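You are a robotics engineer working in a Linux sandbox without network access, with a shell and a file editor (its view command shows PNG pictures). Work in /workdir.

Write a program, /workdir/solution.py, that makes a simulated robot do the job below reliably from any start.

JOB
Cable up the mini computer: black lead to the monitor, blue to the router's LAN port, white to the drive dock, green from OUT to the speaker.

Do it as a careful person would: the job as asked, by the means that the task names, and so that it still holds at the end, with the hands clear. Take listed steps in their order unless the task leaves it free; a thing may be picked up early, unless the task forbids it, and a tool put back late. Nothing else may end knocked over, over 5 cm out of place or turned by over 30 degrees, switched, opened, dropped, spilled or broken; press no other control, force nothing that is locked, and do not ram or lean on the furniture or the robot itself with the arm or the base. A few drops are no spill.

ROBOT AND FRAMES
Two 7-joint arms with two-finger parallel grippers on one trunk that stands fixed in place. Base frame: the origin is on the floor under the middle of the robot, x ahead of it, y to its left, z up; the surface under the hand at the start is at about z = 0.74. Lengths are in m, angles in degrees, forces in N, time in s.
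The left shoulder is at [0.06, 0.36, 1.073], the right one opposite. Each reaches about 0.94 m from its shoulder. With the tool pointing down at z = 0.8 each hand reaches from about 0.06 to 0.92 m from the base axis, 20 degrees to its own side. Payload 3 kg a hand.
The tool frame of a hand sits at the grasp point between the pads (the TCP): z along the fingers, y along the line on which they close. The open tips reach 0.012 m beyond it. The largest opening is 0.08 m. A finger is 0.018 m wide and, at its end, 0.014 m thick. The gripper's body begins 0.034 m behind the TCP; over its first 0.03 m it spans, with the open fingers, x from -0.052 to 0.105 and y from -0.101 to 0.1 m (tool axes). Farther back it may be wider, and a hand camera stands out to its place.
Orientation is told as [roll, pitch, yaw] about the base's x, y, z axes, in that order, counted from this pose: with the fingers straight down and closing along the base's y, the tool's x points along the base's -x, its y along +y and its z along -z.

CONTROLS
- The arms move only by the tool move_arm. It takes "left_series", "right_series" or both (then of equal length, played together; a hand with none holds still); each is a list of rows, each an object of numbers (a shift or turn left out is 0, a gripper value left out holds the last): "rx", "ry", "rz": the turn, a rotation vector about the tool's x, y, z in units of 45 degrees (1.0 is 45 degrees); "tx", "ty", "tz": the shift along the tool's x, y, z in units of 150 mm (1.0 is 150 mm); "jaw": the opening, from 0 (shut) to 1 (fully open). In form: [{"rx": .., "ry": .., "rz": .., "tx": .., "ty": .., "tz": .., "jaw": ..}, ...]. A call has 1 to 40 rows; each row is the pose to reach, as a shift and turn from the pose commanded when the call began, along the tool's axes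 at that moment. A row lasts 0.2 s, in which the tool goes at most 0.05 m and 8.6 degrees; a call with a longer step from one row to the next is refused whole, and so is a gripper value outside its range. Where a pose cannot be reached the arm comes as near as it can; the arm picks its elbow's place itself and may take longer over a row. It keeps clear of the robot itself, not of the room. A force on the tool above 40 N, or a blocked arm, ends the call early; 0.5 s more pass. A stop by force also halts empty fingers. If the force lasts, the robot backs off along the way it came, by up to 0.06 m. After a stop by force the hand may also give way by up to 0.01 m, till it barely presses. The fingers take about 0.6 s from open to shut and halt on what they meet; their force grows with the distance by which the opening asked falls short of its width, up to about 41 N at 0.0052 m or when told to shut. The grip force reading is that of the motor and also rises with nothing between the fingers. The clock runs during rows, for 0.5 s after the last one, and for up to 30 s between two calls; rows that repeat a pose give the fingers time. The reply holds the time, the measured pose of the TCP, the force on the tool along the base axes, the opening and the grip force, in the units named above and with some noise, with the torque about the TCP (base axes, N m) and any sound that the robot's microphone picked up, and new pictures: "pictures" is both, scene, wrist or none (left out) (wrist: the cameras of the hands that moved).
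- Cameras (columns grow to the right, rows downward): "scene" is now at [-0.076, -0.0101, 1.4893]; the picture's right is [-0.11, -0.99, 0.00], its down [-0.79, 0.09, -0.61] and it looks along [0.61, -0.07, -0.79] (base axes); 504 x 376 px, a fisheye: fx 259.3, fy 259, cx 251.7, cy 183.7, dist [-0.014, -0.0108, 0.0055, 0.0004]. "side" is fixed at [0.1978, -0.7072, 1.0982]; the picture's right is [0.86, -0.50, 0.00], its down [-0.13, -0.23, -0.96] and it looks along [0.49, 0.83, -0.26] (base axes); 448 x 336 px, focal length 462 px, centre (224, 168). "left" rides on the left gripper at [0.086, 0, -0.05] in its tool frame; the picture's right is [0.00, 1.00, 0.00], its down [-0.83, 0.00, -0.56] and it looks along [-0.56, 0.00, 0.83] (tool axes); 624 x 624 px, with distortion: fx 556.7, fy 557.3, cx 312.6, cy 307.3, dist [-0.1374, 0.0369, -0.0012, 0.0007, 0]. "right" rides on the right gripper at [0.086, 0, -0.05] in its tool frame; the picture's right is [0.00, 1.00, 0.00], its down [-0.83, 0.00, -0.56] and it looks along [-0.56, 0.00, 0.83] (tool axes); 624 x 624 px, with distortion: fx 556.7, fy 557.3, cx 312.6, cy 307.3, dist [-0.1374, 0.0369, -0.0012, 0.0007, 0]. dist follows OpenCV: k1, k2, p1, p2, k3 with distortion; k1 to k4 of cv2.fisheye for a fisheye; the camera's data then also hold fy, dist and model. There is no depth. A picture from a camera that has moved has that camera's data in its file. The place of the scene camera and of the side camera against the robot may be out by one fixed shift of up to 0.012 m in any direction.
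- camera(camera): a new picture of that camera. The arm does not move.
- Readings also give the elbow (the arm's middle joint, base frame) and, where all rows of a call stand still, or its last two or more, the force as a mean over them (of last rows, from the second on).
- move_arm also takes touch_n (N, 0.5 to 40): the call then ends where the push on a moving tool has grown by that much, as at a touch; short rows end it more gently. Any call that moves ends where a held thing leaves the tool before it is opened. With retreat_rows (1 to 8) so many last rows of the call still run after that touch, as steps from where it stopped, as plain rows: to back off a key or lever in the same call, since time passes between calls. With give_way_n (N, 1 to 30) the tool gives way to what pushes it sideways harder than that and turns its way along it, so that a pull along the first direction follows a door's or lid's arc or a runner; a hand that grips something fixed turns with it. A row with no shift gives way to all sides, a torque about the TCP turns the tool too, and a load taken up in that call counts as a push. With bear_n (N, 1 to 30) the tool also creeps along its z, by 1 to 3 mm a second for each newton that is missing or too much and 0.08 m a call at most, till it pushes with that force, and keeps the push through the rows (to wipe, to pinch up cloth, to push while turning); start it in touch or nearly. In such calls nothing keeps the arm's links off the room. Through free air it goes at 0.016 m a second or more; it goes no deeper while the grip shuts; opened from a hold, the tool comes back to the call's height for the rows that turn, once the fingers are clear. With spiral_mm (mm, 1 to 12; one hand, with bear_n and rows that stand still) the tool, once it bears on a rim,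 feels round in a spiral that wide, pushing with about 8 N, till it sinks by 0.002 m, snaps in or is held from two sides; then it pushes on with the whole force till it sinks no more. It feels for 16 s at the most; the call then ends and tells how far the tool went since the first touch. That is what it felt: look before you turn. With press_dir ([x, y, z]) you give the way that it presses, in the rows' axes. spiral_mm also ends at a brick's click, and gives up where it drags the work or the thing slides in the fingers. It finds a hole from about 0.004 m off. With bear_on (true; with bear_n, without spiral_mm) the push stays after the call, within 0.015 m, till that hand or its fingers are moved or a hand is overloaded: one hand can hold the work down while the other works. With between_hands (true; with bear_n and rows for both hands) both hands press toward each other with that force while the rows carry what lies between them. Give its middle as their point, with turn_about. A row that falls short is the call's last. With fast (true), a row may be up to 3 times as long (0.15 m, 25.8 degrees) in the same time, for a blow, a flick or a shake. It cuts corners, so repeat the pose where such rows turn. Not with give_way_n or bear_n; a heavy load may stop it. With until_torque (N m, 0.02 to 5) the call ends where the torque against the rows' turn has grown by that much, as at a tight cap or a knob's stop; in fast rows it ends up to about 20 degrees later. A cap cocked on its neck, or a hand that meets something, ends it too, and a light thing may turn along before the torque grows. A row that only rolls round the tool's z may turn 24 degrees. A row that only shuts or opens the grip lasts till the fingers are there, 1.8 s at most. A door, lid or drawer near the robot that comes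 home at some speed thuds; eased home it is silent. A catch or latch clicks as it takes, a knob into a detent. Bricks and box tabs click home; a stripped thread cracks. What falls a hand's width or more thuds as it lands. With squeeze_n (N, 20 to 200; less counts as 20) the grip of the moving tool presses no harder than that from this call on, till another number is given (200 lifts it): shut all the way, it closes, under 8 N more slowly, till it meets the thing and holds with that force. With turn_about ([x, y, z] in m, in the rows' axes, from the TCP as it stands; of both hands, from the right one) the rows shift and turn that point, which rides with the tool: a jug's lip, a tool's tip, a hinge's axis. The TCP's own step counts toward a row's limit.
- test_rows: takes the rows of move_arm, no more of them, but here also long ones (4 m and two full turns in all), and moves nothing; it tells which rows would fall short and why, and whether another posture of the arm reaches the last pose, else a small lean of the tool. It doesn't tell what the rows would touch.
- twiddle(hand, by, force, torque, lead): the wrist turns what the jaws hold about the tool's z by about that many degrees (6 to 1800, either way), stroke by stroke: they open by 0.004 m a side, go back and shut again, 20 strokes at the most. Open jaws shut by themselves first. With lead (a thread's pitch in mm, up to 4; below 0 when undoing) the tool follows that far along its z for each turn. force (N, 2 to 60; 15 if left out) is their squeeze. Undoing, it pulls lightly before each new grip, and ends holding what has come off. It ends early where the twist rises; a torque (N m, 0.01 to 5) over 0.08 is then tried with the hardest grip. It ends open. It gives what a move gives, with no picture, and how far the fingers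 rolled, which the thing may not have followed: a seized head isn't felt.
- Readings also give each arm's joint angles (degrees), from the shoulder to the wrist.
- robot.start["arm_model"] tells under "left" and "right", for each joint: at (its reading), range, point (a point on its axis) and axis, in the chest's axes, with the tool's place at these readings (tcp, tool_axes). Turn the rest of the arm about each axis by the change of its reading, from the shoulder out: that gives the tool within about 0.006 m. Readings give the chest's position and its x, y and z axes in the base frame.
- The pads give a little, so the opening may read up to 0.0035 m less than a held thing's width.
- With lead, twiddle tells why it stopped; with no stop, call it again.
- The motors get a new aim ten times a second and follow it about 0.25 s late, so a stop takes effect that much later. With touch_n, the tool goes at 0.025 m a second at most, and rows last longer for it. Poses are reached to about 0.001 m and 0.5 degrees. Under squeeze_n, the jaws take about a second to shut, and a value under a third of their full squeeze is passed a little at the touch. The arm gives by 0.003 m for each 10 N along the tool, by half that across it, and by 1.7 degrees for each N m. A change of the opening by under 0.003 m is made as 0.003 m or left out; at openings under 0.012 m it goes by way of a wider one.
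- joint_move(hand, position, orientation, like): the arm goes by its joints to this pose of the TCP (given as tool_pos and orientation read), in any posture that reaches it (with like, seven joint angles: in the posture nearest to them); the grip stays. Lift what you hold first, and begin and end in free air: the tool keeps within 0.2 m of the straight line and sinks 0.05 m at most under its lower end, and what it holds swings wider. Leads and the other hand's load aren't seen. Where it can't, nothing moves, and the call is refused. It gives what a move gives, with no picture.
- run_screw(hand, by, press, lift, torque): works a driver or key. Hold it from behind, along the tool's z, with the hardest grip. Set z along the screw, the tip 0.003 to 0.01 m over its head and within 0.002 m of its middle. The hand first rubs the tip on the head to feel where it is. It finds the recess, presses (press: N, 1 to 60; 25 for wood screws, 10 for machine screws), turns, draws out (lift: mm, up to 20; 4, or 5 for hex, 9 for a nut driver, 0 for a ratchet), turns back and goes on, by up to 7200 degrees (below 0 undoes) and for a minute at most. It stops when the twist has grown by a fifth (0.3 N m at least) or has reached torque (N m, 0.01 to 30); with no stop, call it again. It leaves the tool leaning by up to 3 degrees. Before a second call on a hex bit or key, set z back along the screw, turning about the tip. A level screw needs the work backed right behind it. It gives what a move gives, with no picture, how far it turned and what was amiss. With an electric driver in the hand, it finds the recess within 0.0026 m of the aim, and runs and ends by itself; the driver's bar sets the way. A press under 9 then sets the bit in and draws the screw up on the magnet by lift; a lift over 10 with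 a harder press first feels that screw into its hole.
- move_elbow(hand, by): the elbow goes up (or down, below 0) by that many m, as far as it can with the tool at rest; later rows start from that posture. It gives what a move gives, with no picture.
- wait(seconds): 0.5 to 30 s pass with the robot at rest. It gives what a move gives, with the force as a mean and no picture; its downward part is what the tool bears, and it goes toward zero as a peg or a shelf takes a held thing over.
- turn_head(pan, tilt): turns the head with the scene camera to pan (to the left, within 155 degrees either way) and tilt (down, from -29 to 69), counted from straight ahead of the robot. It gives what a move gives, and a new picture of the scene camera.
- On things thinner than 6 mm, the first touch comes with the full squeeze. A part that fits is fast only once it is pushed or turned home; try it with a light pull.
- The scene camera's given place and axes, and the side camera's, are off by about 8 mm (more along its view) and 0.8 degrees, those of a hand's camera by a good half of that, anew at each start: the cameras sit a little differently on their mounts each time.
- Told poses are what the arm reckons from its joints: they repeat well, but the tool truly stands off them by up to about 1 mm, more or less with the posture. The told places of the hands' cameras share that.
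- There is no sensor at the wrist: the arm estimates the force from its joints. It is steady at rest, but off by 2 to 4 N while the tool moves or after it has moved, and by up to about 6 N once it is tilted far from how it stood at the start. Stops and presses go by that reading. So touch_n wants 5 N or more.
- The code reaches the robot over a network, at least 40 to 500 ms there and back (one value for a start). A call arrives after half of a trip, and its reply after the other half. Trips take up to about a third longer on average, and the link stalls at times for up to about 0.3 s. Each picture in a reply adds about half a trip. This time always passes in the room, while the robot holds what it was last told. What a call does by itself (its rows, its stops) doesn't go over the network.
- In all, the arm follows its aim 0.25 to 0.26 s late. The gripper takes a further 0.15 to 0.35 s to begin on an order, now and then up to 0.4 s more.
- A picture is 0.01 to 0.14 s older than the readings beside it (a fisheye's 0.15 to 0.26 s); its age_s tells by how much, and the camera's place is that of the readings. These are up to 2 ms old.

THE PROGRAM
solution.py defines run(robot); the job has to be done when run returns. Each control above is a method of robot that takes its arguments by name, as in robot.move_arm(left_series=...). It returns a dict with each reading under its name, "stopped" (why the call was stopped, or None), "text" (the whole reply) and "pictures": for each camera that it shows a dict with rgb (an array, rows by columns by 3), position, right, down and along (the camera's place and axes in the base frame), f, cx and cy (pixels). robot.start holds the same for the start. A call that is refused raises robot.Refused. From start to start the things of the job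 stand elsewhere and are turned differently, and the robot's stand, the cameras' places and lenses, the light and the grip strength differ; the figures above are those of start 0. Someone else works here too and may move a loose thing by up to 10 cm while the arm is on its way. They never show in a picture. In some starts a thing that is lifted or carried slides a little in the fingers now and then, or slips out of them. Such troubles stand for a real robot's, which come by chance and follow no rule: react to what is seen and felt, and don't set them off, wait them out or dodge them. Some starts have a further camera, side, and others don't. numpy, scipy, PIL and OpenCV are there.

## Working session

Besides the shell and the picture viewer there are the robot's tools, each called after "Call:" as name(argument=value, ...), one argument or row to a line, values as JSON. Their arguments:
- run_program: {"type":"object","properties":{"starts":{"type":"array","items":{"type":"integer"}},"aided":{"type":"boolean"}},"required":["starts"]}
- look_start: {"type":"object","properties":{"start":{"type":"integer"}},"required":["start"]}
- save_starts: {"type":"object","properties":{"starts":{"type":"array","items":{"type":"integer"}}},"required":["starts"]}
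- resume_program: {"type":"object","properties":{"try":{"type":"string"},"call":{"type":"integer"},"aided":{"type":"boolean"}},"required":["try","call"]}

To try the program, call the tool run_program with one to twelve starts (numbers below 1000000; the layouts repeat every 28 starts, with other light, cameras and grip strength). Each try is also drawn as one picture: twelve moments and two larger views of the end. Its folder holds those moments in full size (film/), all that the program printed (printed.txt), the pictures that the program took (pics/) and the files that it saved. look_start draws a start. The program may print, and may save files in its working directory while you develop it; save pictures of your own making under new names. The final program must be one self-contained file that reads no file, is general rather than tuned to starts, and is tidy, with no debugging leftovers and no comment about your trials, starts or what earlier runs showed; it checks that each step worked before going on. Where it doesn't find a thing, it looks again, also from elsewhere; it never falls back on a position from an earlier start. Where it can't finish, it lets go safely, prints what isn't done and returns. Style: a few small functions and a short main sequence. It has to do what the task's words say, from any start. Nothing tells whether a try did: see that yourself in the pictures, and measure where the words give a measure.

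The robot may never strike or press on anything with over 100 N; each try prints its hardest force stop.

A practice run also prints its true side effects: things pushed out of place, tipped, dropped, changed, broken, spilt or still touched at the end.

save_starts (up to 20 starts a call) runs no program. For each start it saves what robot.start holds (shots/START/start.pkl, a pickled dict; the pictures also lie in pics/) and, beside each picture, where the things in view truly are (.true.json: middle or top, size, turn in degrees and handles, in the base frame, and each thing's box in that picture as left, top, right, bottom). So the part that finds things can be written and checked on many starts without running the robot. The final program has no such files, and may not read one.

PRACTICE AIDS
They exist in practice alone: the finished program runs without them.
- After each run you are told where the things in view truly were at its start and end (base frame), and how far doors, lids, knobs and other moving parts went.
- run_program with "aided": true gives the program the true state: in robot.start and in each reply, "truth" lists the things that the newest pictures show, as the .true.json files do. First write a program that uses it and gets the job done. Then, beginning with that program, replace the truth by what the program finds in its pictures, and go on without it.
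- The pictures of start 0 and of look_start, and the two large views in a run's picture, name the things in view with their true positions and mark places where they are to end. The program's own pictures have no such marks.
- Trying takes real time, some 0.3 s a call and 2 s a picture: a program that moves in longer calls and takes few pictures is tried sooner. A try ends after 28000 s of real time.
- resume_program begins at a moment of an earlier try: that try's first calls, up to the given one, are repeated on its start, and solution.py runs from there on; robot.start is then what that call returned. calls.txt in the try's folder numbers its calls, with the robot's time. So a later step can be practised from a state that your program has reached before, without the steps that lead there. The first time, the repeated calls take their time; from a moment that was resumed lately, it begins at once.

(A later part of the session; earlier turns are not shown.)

```bash
cd /workdir && sed -n '701,1100p' solution.py
```

```text
        cost = 15 + 300 * abs(back - 0.015) + 500 * gap + flip / 45 + (abs(skew) + tilt) / 10
        ways.append((cost, frame(place(plug, (-back, 0, 0)), heading(plug) + flip + skew), tilt, roll, gap, False))
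    for (cost, hold, tilt, roll, gap, firm), play in product(ways, (0.003, 0.005, 0.008)):
        opening = section(lead, inv(grip_pose(hold, tilt, roll)) @ plug)[0] + play + 0.04 * abs(hold[:3, 1] @ plug[:3, 0])
        pose = grip_pose(hold, tilt, roll, opening, gap)
        if firm or section(lead, inv(pose) @ plug)[1] > 0.001:
            yield cost + 0.25 * abs(roll) - 250 * min(play, 0.006), pose, opening, firm


def choose_grasp(arms, survey, lead, plug, name, cramped=False):
    """The best way for one of the arms to take this plug; None if there is no room for any."""
    notes, grasps = arms[0].notes, []
    others = [plug_box(*thing) for thing in survey.plugs if thing[1] is not plug]
    seated = [(other, seat(used)) for other in LEADS for used in other.sockets if used in notes.used and used != name]
    others += [plug_box(*thing, below=SOCKET_Z) for thing in seated]
    cords = [box((-0.075, -0.007, -1), (0, 0.007, 0.003), pose) for _, pose in seated]
    for cost, pose, opening, firm in grip_options(plug, lead, name, cramped):
        hand, fingers = place(pose, HAND), place(pose, finger_points(opening))
        hand_room, finger_room = clearance(hand, EQUIPMENT + others), clearance(fingers, EQUIPMENT + others)
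        if hand_room < 0.002 or finger_room < -0.001 or hand[:, 2].min() < 0.009:
            continue
        if cords:
            cost += 4000 * max(0.003 - clearance(np.r_[hand, fingers], cords), 0)
        tips = place(pose, finger_points(opening + 0.002, [0.012]))
        if len(survey.views) > 1:
            cost += 100 * survey.clutter(tips) * (1 if tips[:, 2].min() < 0.003 else 0.3)
        cost += 10 * count_near(notes.tried, pose[:3, 3], 0.003) - 1000 * (min(hand_room, 0.004) + min(finger_room, 0.003))
        for arm in arms:
            strain = max(arm.strain(pose), arm.strain(seat(name) @ inv(plug) @ pose) if firm else 0)
            unseen = firm * arm.out_of_sight(place(inv(pose) @ plug, (0, 0, lead.height / 2)))
            if strain < 1:
                grasps.append(Grasp(cost + 10 * max(strain, 0.85) + min(400 * unseen, 8), arm, pose, opening, firm))
    if not grasps and not cramped:
        return choose_grasp(arms, survey, lead, plug, name, cramped=True)
    return min(grasps, key=lambda grasp: grasp.cost, default=None)


def release_pose(spot, held):
    """The tool pose that sets a held plug down at the spot, or tips it toward that as far as the hand can roll."""
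    fingers = inv(held)[:3, 2]
    roll = np.degrees(np.arctan2(fingers[1], -fingers[2]))
    pose = spot @ frame(roll=np.clip(roll, -38, 38) - roll) @ inv(held)
    lowest = place(pose, np.r_[HAND, finger_points(0.026)])[:, 2].min()
    return frame((0, 0, max(0.002 - lowest, 0.001))) @ pose, abs(roll)


def choose_release(arm, survey, plug, name):
    """Where to put down a held plug, close to where it lay, so that a hand can then take it firmly."""
    ground = lattice(np.arange(-0.054, 0.012, 0.003), np.arange(-0.027, 0.028, 0.003), [0]).reshape(-1, 3)
    own = [box((-0.06, -0.018, -1), (0.03, 0.018, 1), frame(middle(plug), heading(plug)))]
    choices = []
    for x, y, turn, flip in product(np.arange(-0.15, -0.06, 0.01), np.arange(-0.12, 0.121, 0.015),
                                    range(-60, 61, 15), (0, 180)):
        spot = frame((x, np.clip(middle(plug)[1] + y, -0.35, 0.35), arm.lead.height / 2), heading(plug) + turn)
        spot = spot @ frame((BODY / 2, 0, 0))
        pose, roll = release_pose(spot, arm.held @ frame(roll=flip))
        if roll > 110:
            continue
        regrip = firm_pose(spot, name, -3 * np.sin(np.radians(heading(spot))))
        strain = min(max(a.strain(regrip), a.strain(seat(name) @ inv(spot) @ regrip)) for a in (arm, arm.other))
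        room = min(clearance(place(p, HAND), EQUIPMENT) for p in (regrip, pose))
        points = place(spot, ground)
        cost = 200 * survey.clutter(points[distances(points, own) > 0]) + 200 * norm(middle(spot) - middle(plug))
        cost += 0.2 * abs(turn) + 0.02 * abs(heading(spot)) + 0.2 * roll + 5000 * max(0.008 - room, 0)
        cost += 8 * max(count_near(arm.notes.tried, pose[:3, 3], 0.02) - 1, 0)      # not the same spot over and over
        choices.append((cost + 500 * (max(strain - 0.96, 0) + max(arm.strain(pose) - 0.98, 0)), pose))
    return min(choices, key=lambda choice: choice[0])[1]


# ---------------------------------------------------------------- handling a plug
def look_at(arm, target, distance, yaw=0, tilt=0):
    arm.travel(arm.aimed(target, distance, yaw, tilt), jaw=0.03)
    if distance > 0.3:
        arm.raise_elbow()
    return arm.look()


def search(arms, lead, name):
    """Look over the mat, from one place after another, for a plug of this lead that can be taken."""
    notes, side, choices = arms[0].notes, np.sign(SOCKETS[lead.sockets[0]].y), []
    looks = [(x, y * side, yaw) for x, yaw in ((-0.11, 0), (-0.16, 30)) for y in (0.08, 0.28, -0.08, -0.28)]
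    if notes.left_at is not None:
        looks.insert(0, (-0.11, np.clip(notes.left_at[1], -0.28, 0.28), 0))
    for x, y, yaw in looks:
        arm = min(arms, key=lambda a: a.strain(hand_frame((x, y, 0.2))) - 0.1 * (not a.parked))
        survey = Survey([look_at(arm, (x, y, 0), 0.36, -yaw * arm.sign, -5)], [lead])
        for _, plug in survey.plugs:
            whole = survey.views[0].covers(place(plug, lattice([-0.045, 0.018], [-0.01, 0.01], [0]).reshape(-1, 3)))
            grasp = whole and choose_grasp(arms, survey, lead, plug, name)
            if grasp:
                doubts = count_near(notes.doubted + survey.faint, middle(plug), 0.03)
                cost = doubts + 0.5 * (not grasp.firm) + norm(middle(plug) - seat(name)[:3, 3]) / 2
                choices.append((cost, grasp, plug, survey))
        if any(choice[0] < 1 for choice in choices):
            break
    if not choices:
        raise Trouble(f"no loose {lead.name} plug was seen that could be taken")
    return min(choices, key=lambda choice: choice[0])[1:]


def inspect(arm, lead, plug, yaw, name):
    """Look closely at a plug from its side and along it. Gives its pose and the way to take it."""
    target = middle(plug)
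    turn = (75, 45, 100)[count_near(arm.notes.doubted, target, 0.03) % 3]
    aside = look_at(arm, target, 0.18, yaw - np.copysign(turn, yaw if abs(yaw) > 30 else -arm.sign))
    along = look_at(arm, target, 0.17, yaw, 8)
    for views in ([along, aside], [along], [aside]):
        survey = Survey(views, LEADS, target, 0.065)
        for owner, pose in sorted(survey.plugs, key=lambda thing: norm(middle(thing[1]) - target)):
            if owner is lead and norm(middle(pose) - target) < 0.03:
                grasp = choose_grasp([arm], survey, lead, pose, name)
                if grasp:
                    return pose, grasp
    arm.notes.doubted.append(target)
    raise Trouble(f"on a closer look there is no {lead.name} plug to be taken here")


def lower_fingers(arm, pose):
    """Come down gently to this pose; where a finger lands on something, try a little to either side."""
    height = 0.038
    for aside in (0, 0.0014, -0.0014):
        goal = pose @ frame((0, aside, 0))
        arm.move(frame((0, 0, height)) @ goal)
        arm.move(goal, step=0.004, touch_n=7)
        short = arm.pose()[2, 3] - goal[2, 3]
        if short < 0.0025:
            return
        height = short + 0.004
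        arm.move(arm.shifted(z=0.004))
    raise Trouble("the fingers came down on something")


def take(arm, lead, plug, grasp):
    """Come down over the plug and shut the jaws on it."""
    arm.notes.tried.append(grasp.pose[:3, 3])
    arm.travel(frame((0, 0, 0.045)) @ grasp.pose, jaw=grasp.opening)
    lower_fingers(arm, grasp.pose)
    arm.lead, arm.held, arm.snapped = lead, inv(grasp.pose) @ plug, False
    arm.grip(0)
    check_grip(arm, grasp.firm)
    if arm.read("finger_gap") < lead.width + 0.004:           # the jaws have turned it into line
        arm.held = frame(yaw=90 - (heading(arm.held) + 90) % 180) @ arm.held


def check_grip(arm, firm=True):
    gap, lead = arm.read("finger_gap"), arm.lead
    least, most = (lead.width, lead.width) if firm else (lead.height, np.hypot(lead.width, BODY + RELIEF))
    if not least - 0.003 < gap < most + 0.0005:
        raise Trouble(f"the {lead.name} plug is not between the fingers")


def carry(arm, *plug_poses):
    arm.move(*[pose @ inv(arm.held) for pose in plug_poses], step=0.022)
    check_grip(arm)


def lift(arm):
    """Raise the held plug off the mat and draw it back to where the hand can turn."""
    plug = arm.pose() @ arm.held
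    up = frame((0, 0, 0.024)) @ plug
    carry(arm, frame((0, 0, 0.012)) @ plug, up, frame((min(-0.115 - middle(plug)[0], 0), 0, 0.005)) @ up)


def face_devices(arm):
    """Turn the held plug toward the devices. The hand stands upright for this, or its wrist would wind up."""
    pose = arm.pose()
    upright = hand_frame(pose[:3, 3] + (0, 0, 0.005), hand_yaw(pose))
    carry(arm, upright @ arm.held, arm.in_reach(hand_frame((-0.118, pose[1, 3], 0.06))) @ arm.held)


def let_go(arm):
    """Free the plug and draw the hand away. In a socket it has close neighbours; on the mat it may roll and wedge."""
    if arm.lead:
        arm.notes.left_at = arm.pose()[:3, 3]
        arm.grip(max(arm.read("finger_gap"), 0.011) + (0.0045 if arm.pose()[2, 3] > 0.03 else 0.009))
    arm.lead = arm.held = None
    arm.move(arm.pose() @ frame((0, 0, -0.022)), step=0.02)
    arm.move(arm.shifted(-0.015, 0, 0.03), step=0.02, jaw=min(arm.read("finger_gap") + 0.015, 0.08))


def shift(arm, release):
    """Lift the held plug a little and put it down with the tool at the release pose."""
    up, over = arm.shifted(z=0.02), frame((0, 0, 0.02)) @ release
    arm.move(up, frame(over[:3, 3] - up[:3, 3]) @ up, over, step=0.015)
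    arm.move(release, step=0.006, touch_n=7)
    let_go(arm)


def fetch(arms, lead, name):
    """Take a loose plug of this lead in a firm grip, first shifting it if it lies badly. Gives the arm."""
    for _ in range(4):
        grasp, plug, overview = search(arms, lead, name)
        arm = grasp.arm
        plug, grasp = inspect(arm, lead, plug, hand_yaw(grasp.pose), name)
        take(arm, lead, plug, grasp)
        if grasp.firm:
            lift(arm)
            return arm
        shift(arm, choose_release(arm, overview, plug, name))
    raise Trouble(f"no firm grip on the {lead.name} plug")


def see_in_hand(arm):
    """Measure how the plug sits in the fingers, with the mat behind it."""
    y = (arm.pose() @ arm.held)[1, 3]
    carry(arm, arm.in_reach(frame((-0.105, y, 0.033), pitch=30) @ inv(arm.held)) @ arm.held)
    half = arm.read("finger_gap") / 2
    pads = [lattice([-0.009, 0.009], [side * half, side * 0.03], [-0.006, 0.012]).reshape(-1, 3) for side in (-1, 1)]
    views, parts = [View(arm.snap(), arm.mount)], plug_parts(arm.lead, nose=False)
    held, score = fit_plug(views, parts, arm.held, IN_HAND, covers=pads)
    if score < 0.75:
        guesses = [held] + [frame((x, 0, 0.01), pitch=pitch) @ frame((0, 0, -0.01)) @ arm.held
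                            for x, pitch in product((0, 0.005, -0.005), (0, 10, -10, 20, -20))]
        fits = [fit_plug(views, parts, guess, IN_HAND, covers=pads) for guess in guesses]
        held, score = max(fits, key=lambda fit: fit[1] - 0.3 * norm(untwist(inv(arm.held) @ fit[0])[3:]))
    if score < 0.45:
        raise Trouble(f"the {arm.lead.name} plug sits askew in the fingers")
    arm.held = held


def see_socket(arm, name):
    """Measure the pose that the plug must reach, from two places where the cord does not hide the socket."""
    nominal, sightings = seat(name)[:3, 3], []
    for y, z in ((0.03, 0.044), (-0.03, 0.044), (0.02, 0.07), (-0.045, 0.06), (0.045, 0.04)):
        arm.move(hand_frame(nominal + (-0.085, y * arm.sign, z), tilt=28), step=0.022)
        view = arm.look()
        hole = find_hole(view, SOCKETS[name], nominal, 0.006, contrast=0.4)
        if hole is not None:
            sightings.append((view, view.project(hole)))
        if len(sightings) == 2:
            break
    if not sightings:
        raise Trouble(f"the {name} socket was not seen")
    fit = least_squares(lambda d: np.concatenate([v.project(nominal + d) - at for v, at in sightings] + [d[:1] * 500]),
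                        np.zeros(3), x_scale=0.001)
    return frame(nominal + fit.x)


def holds(arm):
    """Whether the held plug stays where it is under a light pull."""
    start = arm.pose()
    for pull in (0.0035, *[0.0015] * 8):
        arm.move(arm.shifted(x=-pull), step=0.002, touch_n=15)
        if start[0, 3] - arm.pose()[0, 3] > 0.003:
            return False
        if arm.read("contact_force") @ arm.board[:3, 0] > 2.5:
            break
    arm.move(arm.shifted(x=0.002))
    return True


def push_home(arm, name, socket):
    """Push the held plug straight in; if it does not snap, feel for the hole and push harder. Tells whether it holds."""
    arm.notes.used[name] = arm
    arm.notes.home.pop(name, None)
    depth = -(inv(socket) @ arm.pose() @ arm.held)[0, 3]
    arm.move(arm.shifted(x=max(depth, 0) + 0.013), step=0.0015, touch_n=arm.lead.push)
    if not arm.snapped:
        arm.send([{}] * 3, bear_n=30, spiral_mm=3, press_dir=arm.pose()[0, :3].tolist())
    arm.snapped &= (fast := holds(arm))
    if arm.snapped:
        arm.notes.home[name] = None
    return fast


def insert(arm, name):
    """Bring the held plug to the socket, plug it in and let go."""
    face_devices(arm)
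    for _ in range(3):
        carry(arm, hand_frame((-0.11, SOCKETS[name].y, 0.062), tilt=10) @ arm.held)
        socket = see_socket(arm, name)
        carry(arm, socket @ frame((-0.085, 0, 0.008)))
        see_in_hand(arm)
        if clearance(place(seat(name) @ inv(arm.held), HAND), EQUIPMENT) < 0.001:
            raise Trouble("the hand would touch the device")
        carry(arm, socket @ frame((-0.075, 0, 0.004)), socket @ frame((-arm.lead.nose[0] - 0.015, 0, 0)))
        for gap in (0.007, 0.003):
            carry(arm, socket @ frame((-arm.lead.nose[0] - gap, 0, 0)))
        arm.notes.pushes[name] = 0
        if push_home(arm, name, socket) or not draw_back(arm):
            return let_go(arm)
    raise Trouble(f"the {arm.lead.name} plug did not go in")


def draw_back(arm):
    """Draw the held plug away from the socket, unless it sticks there. Tells whether it came free."""
    goal = arm.shifted(x=-0.025)
    arm.move(goal, step=0.004, touch_n=12)
    return arm.pose()[0, 3] < goal[0, 3] + 0.005


def push_again(arm, lead, name, plug):
    """Take a plug that may stand out of its socket where it is, and push it home."""
    arm.notes.pushes[name] += 1
    take(arm, lead, plug, Grasp(0, arm, firm_pose(plug, name), lead.width + 0.005, True))
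    push_home(arm, name, seat(name))
    let_go(arm)


def recover(arm):
    """Put down whatever the hand still holds, and take the arm away."""
    with suppress(Trouble):
        if arm.lead and arm.read("finger_gap") > 0.003 and arm.pose()[2, 3] > 0.028:
            arm.move(arm.shifted(x=min(-0.125 - arm.pose()[0, 3], 0)), step=0.01, touch_n=15)
            arm.move(hand_frame((*arm.pose()[:2, 3], 0.016), hand_yaw(arm.pose()), 15), step=0.006, touch_n=7)
    with suppress(Trouble):
        if arm.lead or arm.pose()[2, 3] < 0.08:
            let_go(arm)
    with suppress(Trouble):
        arm.park()


def see_seated(arm, lead, name):
    """The pose of this lead's plug in the socket, as seen from above; None if it is not there."""
    target = seat(name)[:3, 3] - (0.02, 0, 0)
    guesses = [seat(name) @ frame((-out, 0, 0)) for out in np.arange(0, lead.nose[0], 0.002)]
    for yaw, tilt in ((0, -10), (25, 0), (-25, 0)):
        views = [look_at(arm, target, 0.24, yaw, tilt)]
        plug, score = best_fits(views, plug_parts(lead, nose=False), guesses, IN_SOCKET, (4, 3, 2.5))[0]
        if score > 0.45:
            return plug
    return None


def connect(arms, lead, name):
    """Work at this socket until a plug of this lead is seen to sit in it. Tells whether that came about."""
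    notes = arms[0].notes
    notes.left_at = None
    for _ in range(8):
        try:
            plug = see_seated(notes.used[name], lead, name) if name in notes.used else None
            if plug is None:
                insert(fetch(arms, lead, name), name)
            elif notes.is_home(name, plug[0, 3]):
                return True
            elif notes.pushes[name] < 2:
                push_again(notes.used[name], lead, name, plug)
            else:
                return plug[0, 3] > -0.0015
        except Trouble as trouble:
            print(f"Trying again, {lead.name} lead to {name}: {trouble}.")
            for arm in arms:
                recover(arm)
    return False


def set_up(robot):
    board, notes = locate_board(robot), Notes()
    arms = left, right = Arm(robot, "left", board, notes), Arm(robot, "right", board, notes)
    left.other, right.other = right, left
    calibrate(right)
    left.board = right.board
    calibrate(left)
    return arms


def run(robot):
    try:
        arms = set_up(robot)
    except Trouble as trouble:
        print(f"Not done: no lead is plugged in, as {trouble}.")
        return
    for _ in range(5):                        # handling one lead may unplug another: go round until nothing needs doing
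        grips = len(arms[0].notes.tried)
        missing = [f"{lead.name} lead to {name}" for lead in LEADS for name in lead.sockets
                   if not connect(arms, lead, name)]
        if len(arms[0].notes.tried) == grips:
            break
    for arm in arms:
        with suppress(Trouble):
            arm.park()
    print(f"Not done: {', '.join(missing)}." if missing else "All four leads are plugged in at both ends.")
```

Call:
run_program(
  starts=[7001,7003,7004,7006,7007,7008,7009,7011],
  aided=false,
)

```text
start 7001: the program ran to its end; ended at 817 s after 448 calls; force stops 1, the hardest at 40 N; side effects: none; picture: runs/026_start7001/film.png
truly, at the start (base frame, m): black lead middle [0.725, 0.283, 0.749]; black plug middle [0.729, 0.137, 0.752], turned 173.0 degrees; black plug middle [0.688, 0.142, 0.752], turned 173.0 degrees; blue lead middle [0.65, 0.292, 0.749]; blue plug middle [0.654, 0.144, 0.753], turned 173.0 degrees; blue plug middle [0.612, 0.149, 0.753], turned 173.0 degrees; white lead middle [0.597, -0.155, 0.748]; white plug middle [0.635, -0.014, 0.751], turned -7.0 degrees; white plug middle [0.593, -0.009, 0.751], turned -7.0 degrees; green lead middle [0.672, -0.164, 0.748]; green plug middle [0.711, -0.02, 0.751], turned -7.0 degrees; green plug middle [0.669, -0.015, 0.751], turned -7.0 degrees; speaker middle [0.794, -0.248, 0.821], turned -97.0 degrees; door lever middle [0.389, 0.622, 1.021], turned to -0.0 degrees (shut 0.0, open 40.0); drive dock middle [0.809, -0.119, 0.807], turned -97.0 degrees; teal job board middle [0.741, 0.055, 0.766], turned -97.0 degrees
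truly, at the end (base frame, m): black lead middle [0.688, 0.253, 0.76]; black plug middle [0.776, 0.118, 0.78], turned -101.0 degrees; black plug middle [0.805, 0.361, 0.78], turned -95.0 degrees; blue lead middle [0.659, 0.198, 0.758]; blue plug middle [0.787, 0.191, 0.78], turned -96.0 degrees; blue plug middle [0.774, 0.083, 0.78], turned -98.0 degrees; white lead middle [0.623, -0.039, 0.759]; white plug middle [0.749, -0.113, 0.78], turned -96.0 degrees; white plug middle [0.768, 0.048, 0.78], turned -94.0 degrees; green lead middle [0.656, -0.106, 0.764]; green plug middle [0.767, 0.015, 0.78], turned -96.0 degrees; green plug middle [0.736, -0.242, 0.78], turned -97.0 degrees; door lever middle [0.389, 0.622, 1.021], turned to -0.0 degrees (shut 0.0, open 40.0)
truly, parts that move: door lever turns from 0 (shut) to 40 (open) degrees: -0 at the start, -0 to -0 on the way, -0 at the end
Trying again, black lead to computer VIDEO: the black plug did not go in.
Trying again, black lead to computer VIDEO: the black plug is not between the fingers.
Trying again, green lead to speaker: the right arm did not get there (stopped in row 19 (right hand): the held thing left the tool; the commanded pose is now the measured one).
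All four leads are plugged in at both ends.

start 7003: the program ran to its end; ended at 638 s after 352 calls; force stops 0; side effects: none; picture: runs/026_start7003/film.png
truly, at the start (base frame, m): black lead middle [0.731, 0.407, 0.749]; black plug middle [0.752, 0.263, 0.752], turned 180.0 degrees; black plug middle [0.71, 0.263, 0.752], turned 180.0 degrees; blue lead middle [0.655, 0.407, 0.749]; blue plug middle [0.676, 0.261, 0.753], turned 180.0 degrees; blue plug middle [0.634, 0.261, 0.753], turned 180.0 degrees; white lead middle [0.654, -0.043, 0.748]; white plug middle [0.676, 0.102, 0.751], turned 0.0 degrees; white plug middle [0.634, 0.102, 0.751], turned 0.0 degrees; green lead middle [0.73, -0.043, 0.748]; green plug middle [0.752, 0.104, 0.751], turned 0.0 degrees; green plug middle [0.71, 0.104, 0.751], turned 0.0 degrees; speaker middle [0.861, -0.113, 0.821], turned -90.0 degrees; door lever middle [0.389, 0.722, 1.021], turned to -0.0 degrees (shut 0.0, open 40.0); drive dock middle [0.861, 0.017, 0.807], turned -90.0 degrees; small monitor middle [0.861, 0.494, 0.837], turned -90.0 degrees
truly, at the end (base frame, m): black lead middle [0.69, 0.372, 0.76]; black plug middle [0.801, 0.249, 0.78], turned -94.0 degrees; black plug middle [0.8, 0.493, 0.78], turned -88.0 degrees; blue lead middle [0.662, 0.289, 0.757]; blue plug middle [0.802, 0.322, 0.78], turned -90.0 degrees; blue plug middle [0.801, 0.214, 0.78], turned -91.0 degrees; white lead middle [0.666, 0.075, 0.759]; white plug middle [0.8, 0.016, 0.78], turned -89.0 degrees; white plug middle [0.8, 0.179, 0.78], turned -87.0 degrees; green lead middle [0.71, 0.011, 0.764]; green plug middle [0.803, 0.146, 0.78], turned -90.0 degrees; green plug middle [0.803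, -0.113, 0.78], turned -91.0 degrees; door lever middle [0.389, 0.722, 1.021], turned to -0.0 degrees (shut 0.0, open 40.0)
truly, parts that move: door lever turns from 0 (shut) to 40 (open) degrees: -0 at the start, -0 to -0 on the way, -0 at the end
All four leads are plugged in at both ends.

start 7004: the program ran to its end; ended at 558 s after 323 calls; force stops 0; side effects: none; picture: runs/026_start7004/film.png
truly, at the start (base frame, m): black lead middle [0.717, 0.28, 0.749]; black plug middle [0.73, 0.134, 0.752], turned 177.0 degrees; black plug middle [0.688, 0.137, 0.752], turned 177.0 degrees; blue lead middle [0.642, 0.284, 0.749]; blue plug middle [0.654, 0.136, 0.753], turned 177.0 degrees; blue plug middle [0.612, 0.139, 0.753], turned 177.0 degrees; white lead middle [0.617, -0.165, 0.748]; white plug middle [0.646, -0.022, 0.751], turned -3.0 degrees; white plug middle [0.604, -0.02, 0.751], turned -3.0 degrees; green lead middle [0.693, -0.17, 0.748]; green plug middle [0.722, -0.024, 0.751], turned -3.0 degrees; green plug middle [0.68, -0.022, 0.751], turned -3.0 degrees; door lever middle [0.389, 0.622, 1.021], turned to -0.0 degrees (shut 0.0, open 40.0); speaker middle [0.819, -0.247, 0.821], turned -93.0 degrees; drive dock middle [0.826, -0.117, 0.807], turned -93.0 degrees; small monitor middle [0.852, 0.36, 0.837], turned -93.0 degrees
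truly, at the end (base frame, m): black lead middle [0.676, 0.245, 0.761]; black plug middle [0.779, 0.117, 0.78], turned -95.0 degrees; black plug middle [0.791, 0.362, 0.78], turned -92.0 degrees; blue lead middle [0.642, 0.165, 0.758]; blue plug middle [0.784, 0.191, 0.78], turned -93.0 degrees; blue plug middle [0.779, 0.083, 0.78], turned -95.0 degrees; white lead middle [0.634, -0.048, 0.759]; white plug middle [0.765, -0.114, 0.78], turned -92.0 degrees; white plug middle [0.774, 0.049, 0.78], turned -91.0 degrees; green lead middle [0.673, -0.113, 0.765]; green plug middle [0.775, 0.015, 0.78], turned -93.0 degrees; green plug middle [0.761, -0.243, 0.78], turned -94.0 degrees; door lever middle [0.389, 0.622, 1.021], turned to -0.0 degrees (shut 0.0, open 40.0)
truly, parts that move: door lever turns from 0 (shut) to 40 (open) degrees: -0 at the start, -0 to -0 on the way, -0 at the end
All four leads are plugged in at both ends.

start 7006: the program ran to its end; ended at 764 s after 375 calls; force stops 0; side effects: none; picture: runs/026_start7006/film.png
truly, at the start (base frame, m): black lead middle [0.69, 0.311, 0.749]; black plug middle [0.706, 0.166, 0.752], turned 178.0 degrees; black plug middle [0.664, 0.168, 0.752], turned 178.0 degrees; blue lead middle [0.614, 0.313, 0.749]; blue plug middle [0.63, 0.167, 0.753], turned 178.0 degrees; blue plug middle [0.588, 0.168, 0.753], turned 178.0 degrees; white lead middle [0.599, -0.136, 0.748]; white plug middle [0.625, 0.008, 0.751], turned -2.0 degrees; white plug middle [0.583, 0.009, 0.751], turned -2.0 degrees; green lead middle [0.675, -0.138, 0.748]; green plug middle [0.701, 0.008, 0.751], turned -2.0 degrees; green plug middle [0.659, 0.009, 0.751], turned -2.0 degrees; speaker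 middle [0.803, -0.213, 0.821], turned -92.0 degrees; small monitor middle [0.823, 0.394, 0.837], turned -92.0 degrees; router middle [0.818, 0.244, 0.816], turned -92.0 degrees; drive dock middle [0.807, -0.083, 0.807], turned -92.0 degrees
truly, at the end (base frame, m): black lead middle [0.649, 0.275, 0.761]; black plug middle [0.755, 0.15, 0.78], turned -92.0 degrees; black plug middle [0.762, 0.395, 0.78], turned -89.0 degrees; blue lead middle [0.617, 0.193, 0.758]; blue plug middle [0.759, 0.224, 0.78], turned -92.0 degrees; blue plug middle [0.756, 0.116, 0.78], turned -93.0 degrees; white lead middle [0.614, -0.017, 0.759]; white plug middle [0.747, -0.081, 0.78], turned -91.0 degrees; white plug middle [0.753, 0.081, 0.78], turned -89.0 degrees; green lead middle [0.656, -0.083, 0.765]; green plug middle [0.754, 0.048, 0.78], turned -92.0 degrees; green plug middle [0.746, -0.212, 0.78], turned -91.0 degrees; door lever middle [0.389, 0.672, 1.021], turned to -0.0 degrees (shut 0.0, open 40.0)
truly, parts that move: door lever turns from 0 (shut) to 40 (open) degrees: -0 at the start, -0 to -0 on the way, -0 at the end
All four leads are plugged in at both ends.

start 7007: the program ran to its end; ended at 628 s after 372 calls; force stops 0; side effects: none; picture: runs/026_start7007/film.png
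truly, at the start (base frame, m): black lead middle [0.713, 0.304, 0.749]; black plug middle [0.738, 0.16, 0.752], turned -178.0 degrees; black plug middle [0.695, 0.159, 0.752], turned -178.0 degrees; blue lead middle [0.637, 0.302, 0.749]; blue plug middle [0.662, 0.156, 0.753], turned -178.0 degrees; blue plug middle [0.62, 0.155, 0.753], turned -178.0 degrees; white lead middle [0.649, -0.148, 0.748]; white plug middle [0.666, -0.003, 0.751], turned 2.0 degrees; white plug middle [0.624, -0.004, 0.751], turned 2.0 degrees; green lead middle [0.725, -0.146, 0.748]; green plug middle [0.742, 0.002, 0.751], turned 2.0 degrees; green plug middle [0.7, 0.001, 0.751], turned 2.0 degrees; speaker middle [0.857, -0.212, 0.821], turned -88.0 degrees; drive dock middle [0.853, -0.082, 0.807], turned -88.0 degrees; door lever middle [0.389, 0.672, 1.021], turned to -0.0 degrees (shut 0.0, open 40.0); teal job board middle [0.761, 0.08, 0.766], turned -88.0 degrees
truly, at the end (base frame, m): black lead middle [0.674, 0.266, 0.761]; black plug middle [0.787, 0.147, 0.78], turned -90.0 degrees; black plug middle [0.781, 0.393, 0.78], turned -87.0 degrees; blue lead middle [0.647, 0.183, 0.758]; blue plug middle [0.787, 0.222, 0.78], turned -88.0 degrees; blue plug middle [0.79, 0.113, 0.78], turned -90.0 degrees; white lead middle [0.658, -0.029, 0.76]; white plug middle [0.793, -0.084, 0.78], turned -87.0 degrees; white plug middle [0.789, 0.078, 0.781], turned -87.0 degrees; green lead middle [0.701, -0.092, 0.764]; green plug middle [0.792, 0.044, 0.78], turned -88.0 degrees; green plug middle [0.8, -0.214, 0.78], turned -89.0 degrees; door lever middle [0.389, 0.672, 1.021], turned to -0.0 degrees (shut 0.0, open 40.0)
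truly, parts that move: door lever turns from 0 (shut) to 40 (open) degrees: -0 at the start, -0 to -0 on the way, -0 at the end
All four leads are plugged in at both ends.

start 7008: the program ran to its end; ended at 557 s after 323 calls; force stops 0; side effects: none; picture: runs/026_start7008/film.png
truly, at the start (base frame, m): black lead middle [0.698, 0.279, 0.749]; black plug middle [0.712, 0.134, 0.752], turned 177.0 degrees; black plug middle [0.67, 0.136, 0.752], turned 177.0 degrees; blue lead middle [0.622, 0.283, 0.749]; blue plug middle [0.636, 0.136, 0.753], turned 177.0 degrees; blue plug middle [0.594, 0.138, 0.753], turned 177.0 degrees; white lead middle [0.6, -0.166, 0.748]; white plug middle [0.628, -0.023, 0.751], turned -3.0 degrees; white plug middle [0.586, -0.021, 0.751], turned -3.0 degrees; green lead middle [0.676, -0.17, 0.748]; green plug middle [0.704, -0.024, 0.751], turned -3.0 degrees; green plug middle [0.662, -0.022, 0.751], turned -3.0 degrees; door lever middle [0.389, 0.622, 1.021], turned to -0.0 degrees (shut 0.0, open 40.0); speaker middle [0.802, -0.247, 0.821], turned -93.0 degrees; drive dock middle [0.809, -0.117, 0.807], turned -93.0 degrees; small monitor middle [0.832, 0.36, 0.837], turned -93.0 degrees
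truly, at the end (base frame, m): black lead middle [0.657, 0.245, 0.76]; black plug middle [0.76, 0.118, 0.78], turned -95.0 degrees; black plug middle [0.772, 0.362, 0.78], turned -91.0 degrees; blue lead middle [0.624, 0.165, 0.757]; blue plug middle [0.765, 0.191, 0.78], turned -92.0 degrees; blue plug middle [0.76, 0.084, 0.78], turned -94.0 degrees; white lead middle [0.617, -0.048, 0.759]; white plug middle [0.748, -0.114, 0.78], turned -92.0 degrees; white plug middle [0.757, 0.049, 0.78], turned -90.0 degrees; green lead middle [0.658, -0.113, 0.764]; green plug middle [0.758, 0.015, 0.78], turned -93.0 degrees; green plug middle [0.745, -0.244, 0.78], turned -93.0 degrees; door lever middle [0.389, 0.622, 1.021], turned to -0.0 degrees (shut 0.0, open 40.0)
truly, parts that move: door lever turns from 0 (shut) to 40 (open) degrees: -0 at the start, -0 to -0 on the way, -0 at the end
All four leads are plugged in at both ends.

start 7009: the program ran to its end; ended at 568 s after 322 calls; force stops 0; side effects: none; picture: runs/026_start7009/film.png
truly, at the start (base frame, m): black lead middle [0.724, 0.311, 0.749]; black plug middle [0.743, 0.166, 0.752], turned 179.0 degrees; black plug middle [0.701, 0.167, 0.752], turned 179.0 degrees; blue lead middle [0.648, 0.311, 0.749]; blue plug middle [0.667, 0.165, 0.753], turned 179.0 degrees; blue plug middle [0.625, 0.165, 0.753], turned 179.0 degrees; white lead middle [0.642, -0.138, 0.748]; white plug middle [0.665, 0.006, 0.751], turned -1.0 degrees; white plug middle [0.623, 0.006, 0.751], turned -1.0 degrees; green lead middle [0.718, -0.139, 0.748]; green plug middle [0.741, 0.008, 0.751], turned -1.0 degrees; green plug middle [0.699, 0.008, 0.751], turned -1.0 degrees; speaker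 middle [0.848, -0.211, 0.821], turned -91.0 degrees; drive dock middle [0.849, -0.081, 0.807], turned -91.0 degrees; door lever middle [0.389, 0.672, 1.021], turned to -0.0 degrees (shut 0.0, open 40.0); small monitor middle [0.854, 0.396, 0.837], turned -91.0 degrees
truly, at the end (base frame, m): black lead middle [0.683, 0.276, 0.76]; black plug middle [0.791, 0.152, 0.78], turned -94.0 degrees; black plug middle [0.793, 0.397, 0.78], turned -89.0 degrees; blue lead middle [0.653, 0.193, 0.757]; blue plug middle [0.794, 0.225, 0.78], turned -90.0 degrees; blue plug middle [0.793, 0.117, 0.78], turned -91.0 degrees; white lead middle [0.655, -0.02, 0.759]; white plug middle [0.788, -0.08, 0.78], turned -90.0 degrees; white plug middle [0.79, 0.082, 0.78], turned -89.0 degrees; green lead middle [0.696, -0.084, 0.764]; green plug middle [0.793, 0.049, 0.78], turned -91.0 degrees; green plug middle [0.789, -0.21, 0.78], turned -91.0 degrees; door lever middle [0.389, 0.672, 1.021], turned to -0.0 degrees (shut 0.0, open 40.0)
truly, parts that move: door lever turns from 0 (shut) to 40 (open) degrees: -0 at the start, -0 to -0 on the way, -0 at the end
All four leads are plugged in at both ends.

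start 7011: the program ran to its end; ended at 558 s after 342 calls; force stops 0; side effects: none; picture: runs/026_start7011/film.png
truly, at the start (base frame, m): black lead middle [0.693, 0.293, 0.749]; black plug middle [0.705, 0.147, 0.752], turned 176.0 degrees; black plug middle [0.663, 0.15, 0.752], turned 176.0 degrees; blue lead middle [0.618, 0.298, 0.749]; blue plug middle [0.629, 0.15, 0.753], turned 176.0 degrees; blue plug middle [0.587, 0.153, 0.753], turned 176.0 degrees; white lead middle [0.588, -0.151, 0.748]; white plug middle [0.618, -0.008, 0.751], turned -4.0 degrees; white plug middle [0.576, -0.006, 0.751], turned -4.0 degrees; green lead middle [0.664, -0.156, 0.748]; green plug middle [0.694, -0.011, 0.751], turned -4.0 degrees; green plug middle [0.652, -0.008, 0.751], turned -4.0 degrees; speaker middle [0.789, -0.234, 0.821], turned -94.0 degrees; drive dock middle [0.797, -0.105, 0.807], turned -94.0 degrees; small monitor middle [0.829, 0.371, 0.837], turned -94.0 degrees; router middle [0.819, 0.222, 0.816], turned -94.0 degrees
truly, at the end (base frame, m): black lead middle [0.651, 0.258, 0.76]; black plug middle [0.753, 0.13, 0.78], turned -96.0 degrees; black plug middle [0.767, 0.374, 0.78], turned -91.0 degrees; blue lead middle [0.617, 0.178, 0.758]; blue plug middle [0.759, 0.203, 0.78], turned -93.0 degrees; blue plug middle [0.752, 0.096, 0.78], turned -95.0 degrees; white lead middle [0.607, -0.033, 0.759]; white plug middle [0.737, -0.101, 0.78], turned -93.0 degrees; white plug middle [0.748, 0.061, 0.78], turned -91.0 degrees; green lead middle [0.646, -0.1, 0.765]; green plug middle [0.748, 0.028, 0.78], turned -93.0 degrees; green plug middle [0.731, -0.231, 0.78], turned -94.0 degrees; door lever middle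 [0.389, 0.622, 1.021], turned to -0.0 degrees (shut 0.0, open 40.0)
truly, parts that move: door lever turns from 0 (shut) to 40 (open) degrees: -0 at the start, -0 to -0 on the way, -0 at the end
Trying again, green lead to speaker: the right arm did not get there (stopped in row 7 (right hand): the held thing left the tool; the commanded pose is now the measured one).
All four leads are plugged in at both ends.
```

```bash
cd /workdir && ls; ls src; ls runs/026_start7001 | head -20; cat mk.sh; echo; head -c 600 runs/026_start7001/calls.txt; echo; grep -nE "stopped|heard" runs/026_start7001/calls.txt | cut -c1-260 | head -60
```

```text
__pycache__
ba.pkl
brief.py
brief.sh
dev.py
e1.py
e2.py
e3.py
e4.py
geo.py
holes.pkl
lib0.py
lib1.py
main.py
mk.sh
mock.py
mont.py
old
pic.py
pics
postures.pkl
prof.py
prof2.py
runs
shots
solution.py
src
start0
t1.py
t2.py
t3.py
t4.py
t5.py
t6.py
t7.py
t8.py
t9.py
tab.py
u1.py
u10.py
u11.py
u12.py
u13.py
u14.py
u15.py
u16.py
u17.py
u18.py
u19.py
u2.py
u20.py
u21.py
u22.py
u23.py
u24.py
u25.py
u26.py
u27.py
u28.py
u3.py
u4.py
u5.py
u6.py
u7.py
u8.py
u9.py
v
x1.py
x2.py
x3.py
x4.py
x5.py
a_geo.py
b_plug.py
c_arm.py
d_job.py
calls.txt
film
film.png
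pics
printed.txt
solution.py
#!/bin/sh
cd /workdir && cat src/a_geo.py src/b_plug.py src/c_arm.py src/d_job.py > main.py && cat main.py dev.py "$@" > solution.py && python3 -m py_compile solution.py

1 1.8 s move_arm
2 3.1 s joint_move
3 4.8 s move_arm
4 5.0 s camera
5 8.1 s move_arm
6 8.3 s camera
7 10.1 s move_arm
8 10.2 s camera
9 12.4 s move_arm
10 12.6 s camera
11 14.6 s move_arm
12 14.8 s camera
13 17.3 s move_arm
14 17.5 s camera
15 19.7 s move_arm
16 19.9 s camera
17 22.6 s move_arm
18 24.8 s joint_move
19 26.9 s move_arm
20 27.1 s camera
21 30.2 s move_arm
22 30.4 s camera
23 32.2 s move_arm
24 32.4 s camera
25 34.5 s move_arm
26 34.7 s camera
27 37.1 s move_arm
28 37.3 s camera
29 39.5 s move_arm
30 39.7 s camera
31 41.9 s move_arm
32 42.0 s camera
33 45.2 s move_arm
34 45.4 s ca
```

View /workdir/runs/026_start7001/film.png

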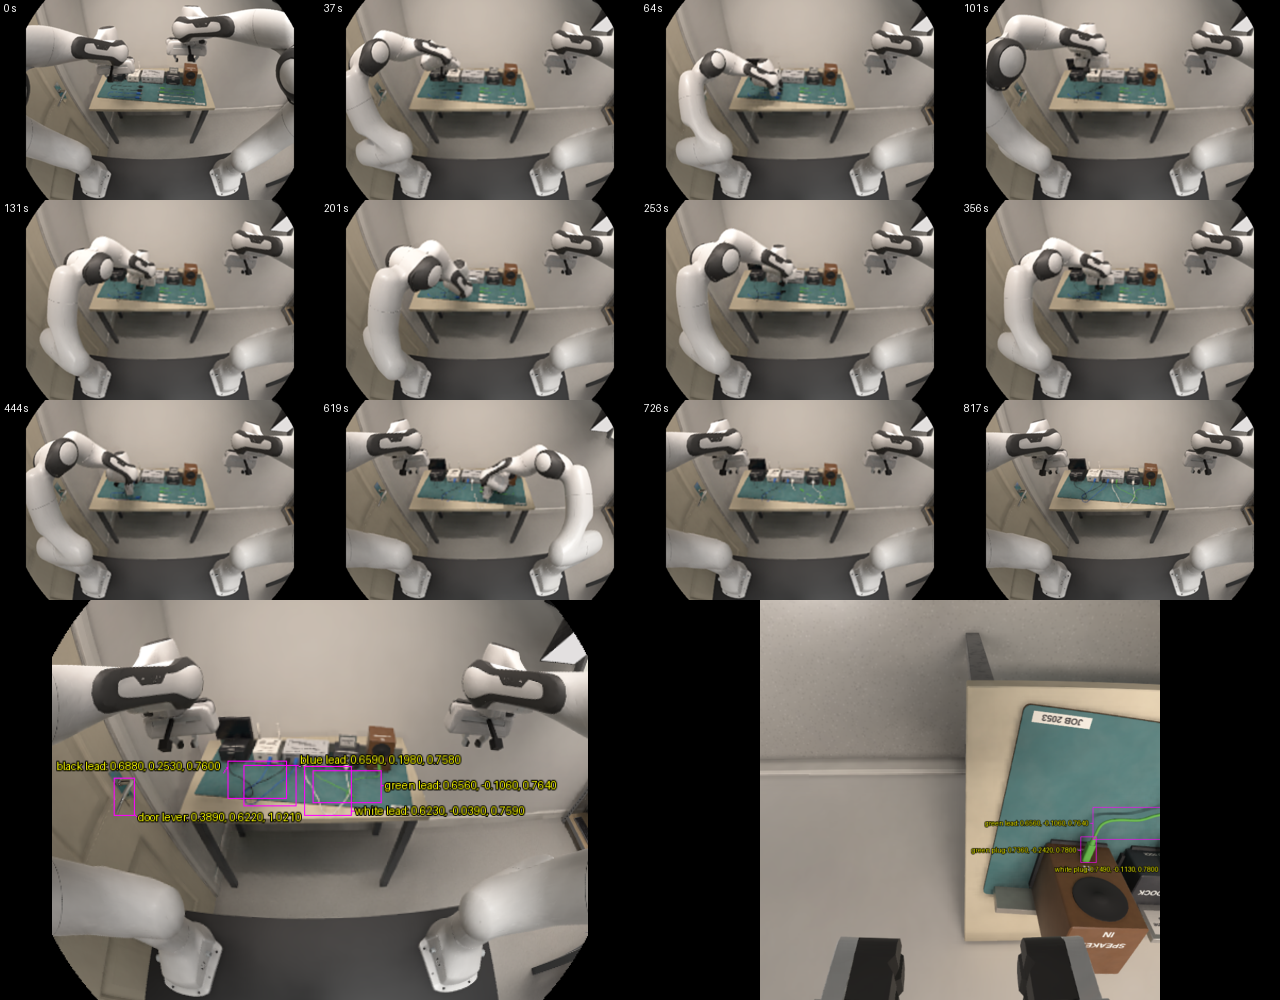

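```bash
cd /workdir && cat > dep.py <<'E'
import numpy as np
D={
7001:(-7,(0.794,-0.248),[(0.805,0.361),(0.776,0.118),(0.787,0.191),(0.774,0.083),(0.749,-0.113),(0.768,0.048),(0.736,-0.242),(0.767,0.015)]),
7003:(0,(0.861,-0.113),[(0.8,0.493),(0.801,0.249),(0.802,0.322),(0.801,0.214),(0.8,0.016),(0.8,0.179),(0.803,-0.113),(0.803,0.146)]),
7004:(-3,(0.819,-0.247),[(0.791,0.362),(0.779,0.117),(0.784,0.191),(0.779,0.083),(0.765,-0.114),(0.774,0.049),(0.761,-0.243),(0.775,0.015)]),
7006:(-2,(0.803,-0.213),[(0.762,0.395),(0.755,0.15),(0.759,0.224),(0.756,0.116),(0.747,-0.081),(0.753,0.081),(0.746,-0.212),(0.754,0.048)]),
7007:(2,(0.857,-0.212),[(0.781,0.393),(0.787,0.147),(0.787,0.222),(0.79,0.113),(0.793,-0.084),(0.789,0.078),(0.8,-0.214),(0.792,0.044)]),
7008:(-3,(0.802,-0.247),[(0.772,0.362),(0.76,0.118),(0.765,0.191),(0.76,0.084),(0.748,-0.114),(0.757,0.049),(0.745,-0.244),(0.758,0.015)]),
7009:(-1,(0.848,-0.211),[(0.793,0.397),(0.791,0.152),(0.794,0.225),(0.793,0.117),(0.788,-0.08),(0.79,0.082),(0.789,-0.21),(0.793,0.049)]),
7011:(-4,(0.789,-0.234),[(0.767,0.374),(0.753,0.13),(0.759,0.203),(0.752,0.096),(0.737,-0.101),(0.748,0.061),(0.731,-0.231),(0.748,0.028)]),
}
def show(D):
  for k,(yaw,spk,pl) in D.items():
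    p=np.array(pl)-spk
    # yaw from the two green plugs
    g=p[7]-p[6]; a=np.arctan2(g[1],g[0])-np.pi/2
    R=np.array([[np.cos(a),np.sin(a)],[-np.sin(a),np.cos(a)]])
    q=p@R.T
    print(k,round(np.degrees(a),1),'depth',np.round(q[:,0]*1000,1),'y',np.round(q[:,1]*1000-295).astype(int))
if __name__=='__main__': show(D)
E
python3 dep.py; ls runs/026_start7001/pics | grep png | tr '\n' ' '; cat mont.py; sed -n 75,215p runs/026_start7001/calls.txt | tr '\n' ';'
```

```text
7001 -6.9 depth [-62.  -61.7 -59.5 -59.5 -60.8 -61.3 -58.3 -58.3] y [ 311   66  140   31 -166   -4 -296  -37]
7003 0.0 depth [-61. -60. -59. -60. -61. -61. -58. -58.] y [ 311   67  140   32 -166   -3 -295  -36]
7004 -3.1 depth [-61.  -59.7 -58.7 -57.8 -61.1 -61.  -58.1 -58.1] y [ 312   66  140   32 -165   -2 -294  -36]
7006 -1.8 depth [-59.7 -59.1 -57.4 -57.1 -60.  -59.  -57.  -57. ] y [ 311   66  140   32 -165   -3 -296  -36]
7007 1.8 depth [-57.2 -58.8 -56.5 -56.9 -60.  -59.  -57.  -57. ] y [ 312   66  141   32 -165   -3 -295  -37]
7008 -2.9 depth [-60.5 -60.2 -58.9 -58.5 -60.6 -59.8 -57.1 -57.1] y [ 312   67  141   33 -165   -2 -295  -36]
7009 -0.9 depth [-64.4 -62.6 -60.7 -60.1 -62.  -62.5 -59.  -59. ] y [ 312   67  140   32 -165   -3 -295  -36]
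7011 -3.8 depth [-61.8 -59.8 -58.6 -58.5 -60.6 -60.2 -58.1 -58.1] y [ 310   66  139   32 -166   -3 -296  -36]
000_left.png 000_right.png 000_scene.png 000_side.png 004_right.png 007_right.png 009_right.png 011_right.png 014_right.png 016_right.png 019_right.png 024_left.png 027_left.png 029_left.png 031_left.png 034_left.png 036_left.png 038_left.png 041_left.png 043_left.png 046_left.png 058_left.png 061_left.png 064_left.png 078_left.png 081_left.png 083_left.png 086_left.png 097_left.png 099_left.png 103_left.png 116_left.png 119_left.png 122_left.png 136_left.png 139_left.png 142_left.png 161_left.png 163_left.png 165_left.png 167_left.png 169_left.png 172_left.png 184_left.png 187_left.png 189_left.png 191_left.png 193_left.png 195_left.png 208_left.png 210_left.png 212_left.png 222_left.png 224_left.png 228_left.png 241_left.png 243_left.png 245_left.png 247_left.png 257_left.png 259_left.png 262_left.png 274_left.png 276_left.png 278_left.png 281_left.png 290_left.png 292_left.png 296_left.png 307_left.png 309_left.png 314_right.png 316_right.png 326_right.png 328_right.png 331_right.png 342_right.png 344_right.png 347_right.png 349_right.png 358_right.png 360_right.png 363_right.png 375_right.png 377_right.png 379_right.png 381_right.png 395_right.png 397_right.png 399_right.png 409_right.png 411_right.png 414_right.png 425_right.png 428_right.png 430_right.png 432_right.png 443_right.png 448_left.png 450_left.png 459_left.png 461_left.png 464_left.png 476_left.png 478_left.png 480_left.png 482_left.png 484_left.png 488_right.png 490_right.png 492_right.png 497_left.png import sys,cv2,numpy as np
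def mont(files,out,cols,scale=1.0,labels=None):
    ims=[cv2.imread(f) if isinstance(f,str) else f for f in files]
    ims=[cv2.resize(i,None,fx=scale,fy=scale,interpolation=cv2.INTER_AREA if scale<1 else cv2.INTER_CUBIC) for i in ims]
    h=max(i.shape[0] for i in ims);w=max(i.shape[1] for i in ims)
    rows=(len(ims)+cols-1)//cols
    M=np.zeros((rows*h,cols*w,3),np.uint8)
    for k,i in enumerate(ims):
        r,c=divmod(k,cols); M[r*h:r*h+i.shape[0],c*w:c*w+i.shape[1]]=i
        if labels: cv2.putText(M,str(labels[k]),(c*w+4,r*h+16),0,0.5,(0,255,255),1,cv2.LINE_AA)
    cv2.imwrite(out,M)
if __name__=='__main__':
    mont(sys.argv[4:],sys.argv[1],int(sys.argv[2]),float(sys.argv[3]))
75 123.3 s move_arm;76 124.6 s move_arm;77 126.1 s move_arm;78 126.3 s camera;79 127.9 s move_arm;80 128.1 s camera;81 129.4 s move_arm;82 131.3 s move_arm;83 131.5 s camera;84 134.3 s move_arm;85 135.4 s move_arm;86 136.5 s move_arm;87 139.3 s move_arm;88 159.1 s move_arm;89 160.3 s move_arm;90 161.4 s move_arm;91 163.7 s move_arm;92 165.4 s move_arm;93 166.9 s move_arm;94 167.1 s camera;95 168.8 s move_arm;96 169.0 s camera;97 170.6 s move_arm;98 172.5 s move_arm;99 172.7 s camera;100 175.7 s move_arm;101 176.8 s move_arm;102 177.8 s move_arm;103 182.1 s move_arm;104 190.6 s move_arm;105 191.9 s move_arm;106 193.0 s move_arm;107 194.1 s move_arm;108 196.4 s move_arm;109 198.1 s move_arm;110 199.6 s move_arm;111 199.8 s camera;112 201.5 s move_arm;113 201.7 s camera;114 203.1 s move_arm;115 204.9 s move_arm;116 205.1 s camera;117 207.9 s move_arm;118 209.0 s move_arm;119 210.1 s move_arm;120 214.4 s move_arm;121 219.0 s move_arm;122 220.3 s move_arm;123 222.6 s move_arm;124 226.9 s move_arm;125 228.2 s move_arm;126 229.7 s move_arm;127 231.0 s move_arm;128 232.3 s move_arm;129 234.2 s move_arm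;130 236.2 s joint_move;131 240.3 s move_arm;132 240.4 s camera;133 243.1 s move_arm;134 243.2 s camera;135 246.7 s move_arm;136 246.8 s camera;137 249.3 s move_arm;138 249.5 s camera;139 252.8 s move_arm;140 253.0 s camera;141 256.6 s move_arm;142 256.8 s camera;143 263.6 s move_arm;144 264.7 s move_arm;145 267.6 s move_arm;146 269.1 s move_arm;147 270.8 s move_arm;148 272.1 s move_arm;149 273.4 s move_arm;150 275.3 s move_arm;151 277.5 s joint_move;152 281.2 s move_arm;153 281.3 s camera;154 284.0 s move_arm;155 284.1 s camera;156 287.6 s move_arm;157 287.8 s camera;158 290.2 s move_arm;159 290.5 s camera;160 293.9 s move_arm;161 294.0 s camera;162 297.6 s move_arm;163 297.8 s camera;164 304.1 s move_arm;165 305.2 s move_arm;166 308.1 s move_arm;167 309.8 s move_arm;168 314.4 s move_arm;169 316.1 s move_arm;170 317.8 s move_arm;171 319.1 s move_arm;172 320.4 s move_arm;173 324.9 s move_arm;174 325.1 s camera;175 328.3 s move_arm;176 328.5 s camera;177 332.1 s move_arm;178 332.3 s camera;179 336.7 s move_arm;180 337.8 s move_arm;181 340.7 s move_arm;182 342.4 s move_arm;183 343.9 s move_arm;184 347.6 s move_arm;185 348.9 s move_arm;186 350.5 s move_arm;187 350.6 s camera;188 352.2 s move_arm;189 352.4 s camera;190 354.0 s move_arm;191 355.9 s move_arm;192 356.1 s camera;193 359.1 s move_arm;194 360.2 s move_arm;195 361.2 s move_arm;196 363.9 s move_arm;197 367.4 s move_arm;198 368.6 s move_arm;199 369.7 s move_arm;200 371.2 s move_arm;201 372.5 s move_arm;202 373.8 s move_arm;203 376.5 s move_arm;204 376.6 s camera;205 379.1 s move_arm;206 379.3 s camera;207 383.8 s move_arm;208 384.0 s camera;209 387.6 s move_arm;210 387.8 s camera;211 392.0 s move_arm;212 393.1 s move_arm;213 396.0 s move_arm;214 397.7 s move_arm;215 399.2 s move_arm;
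```

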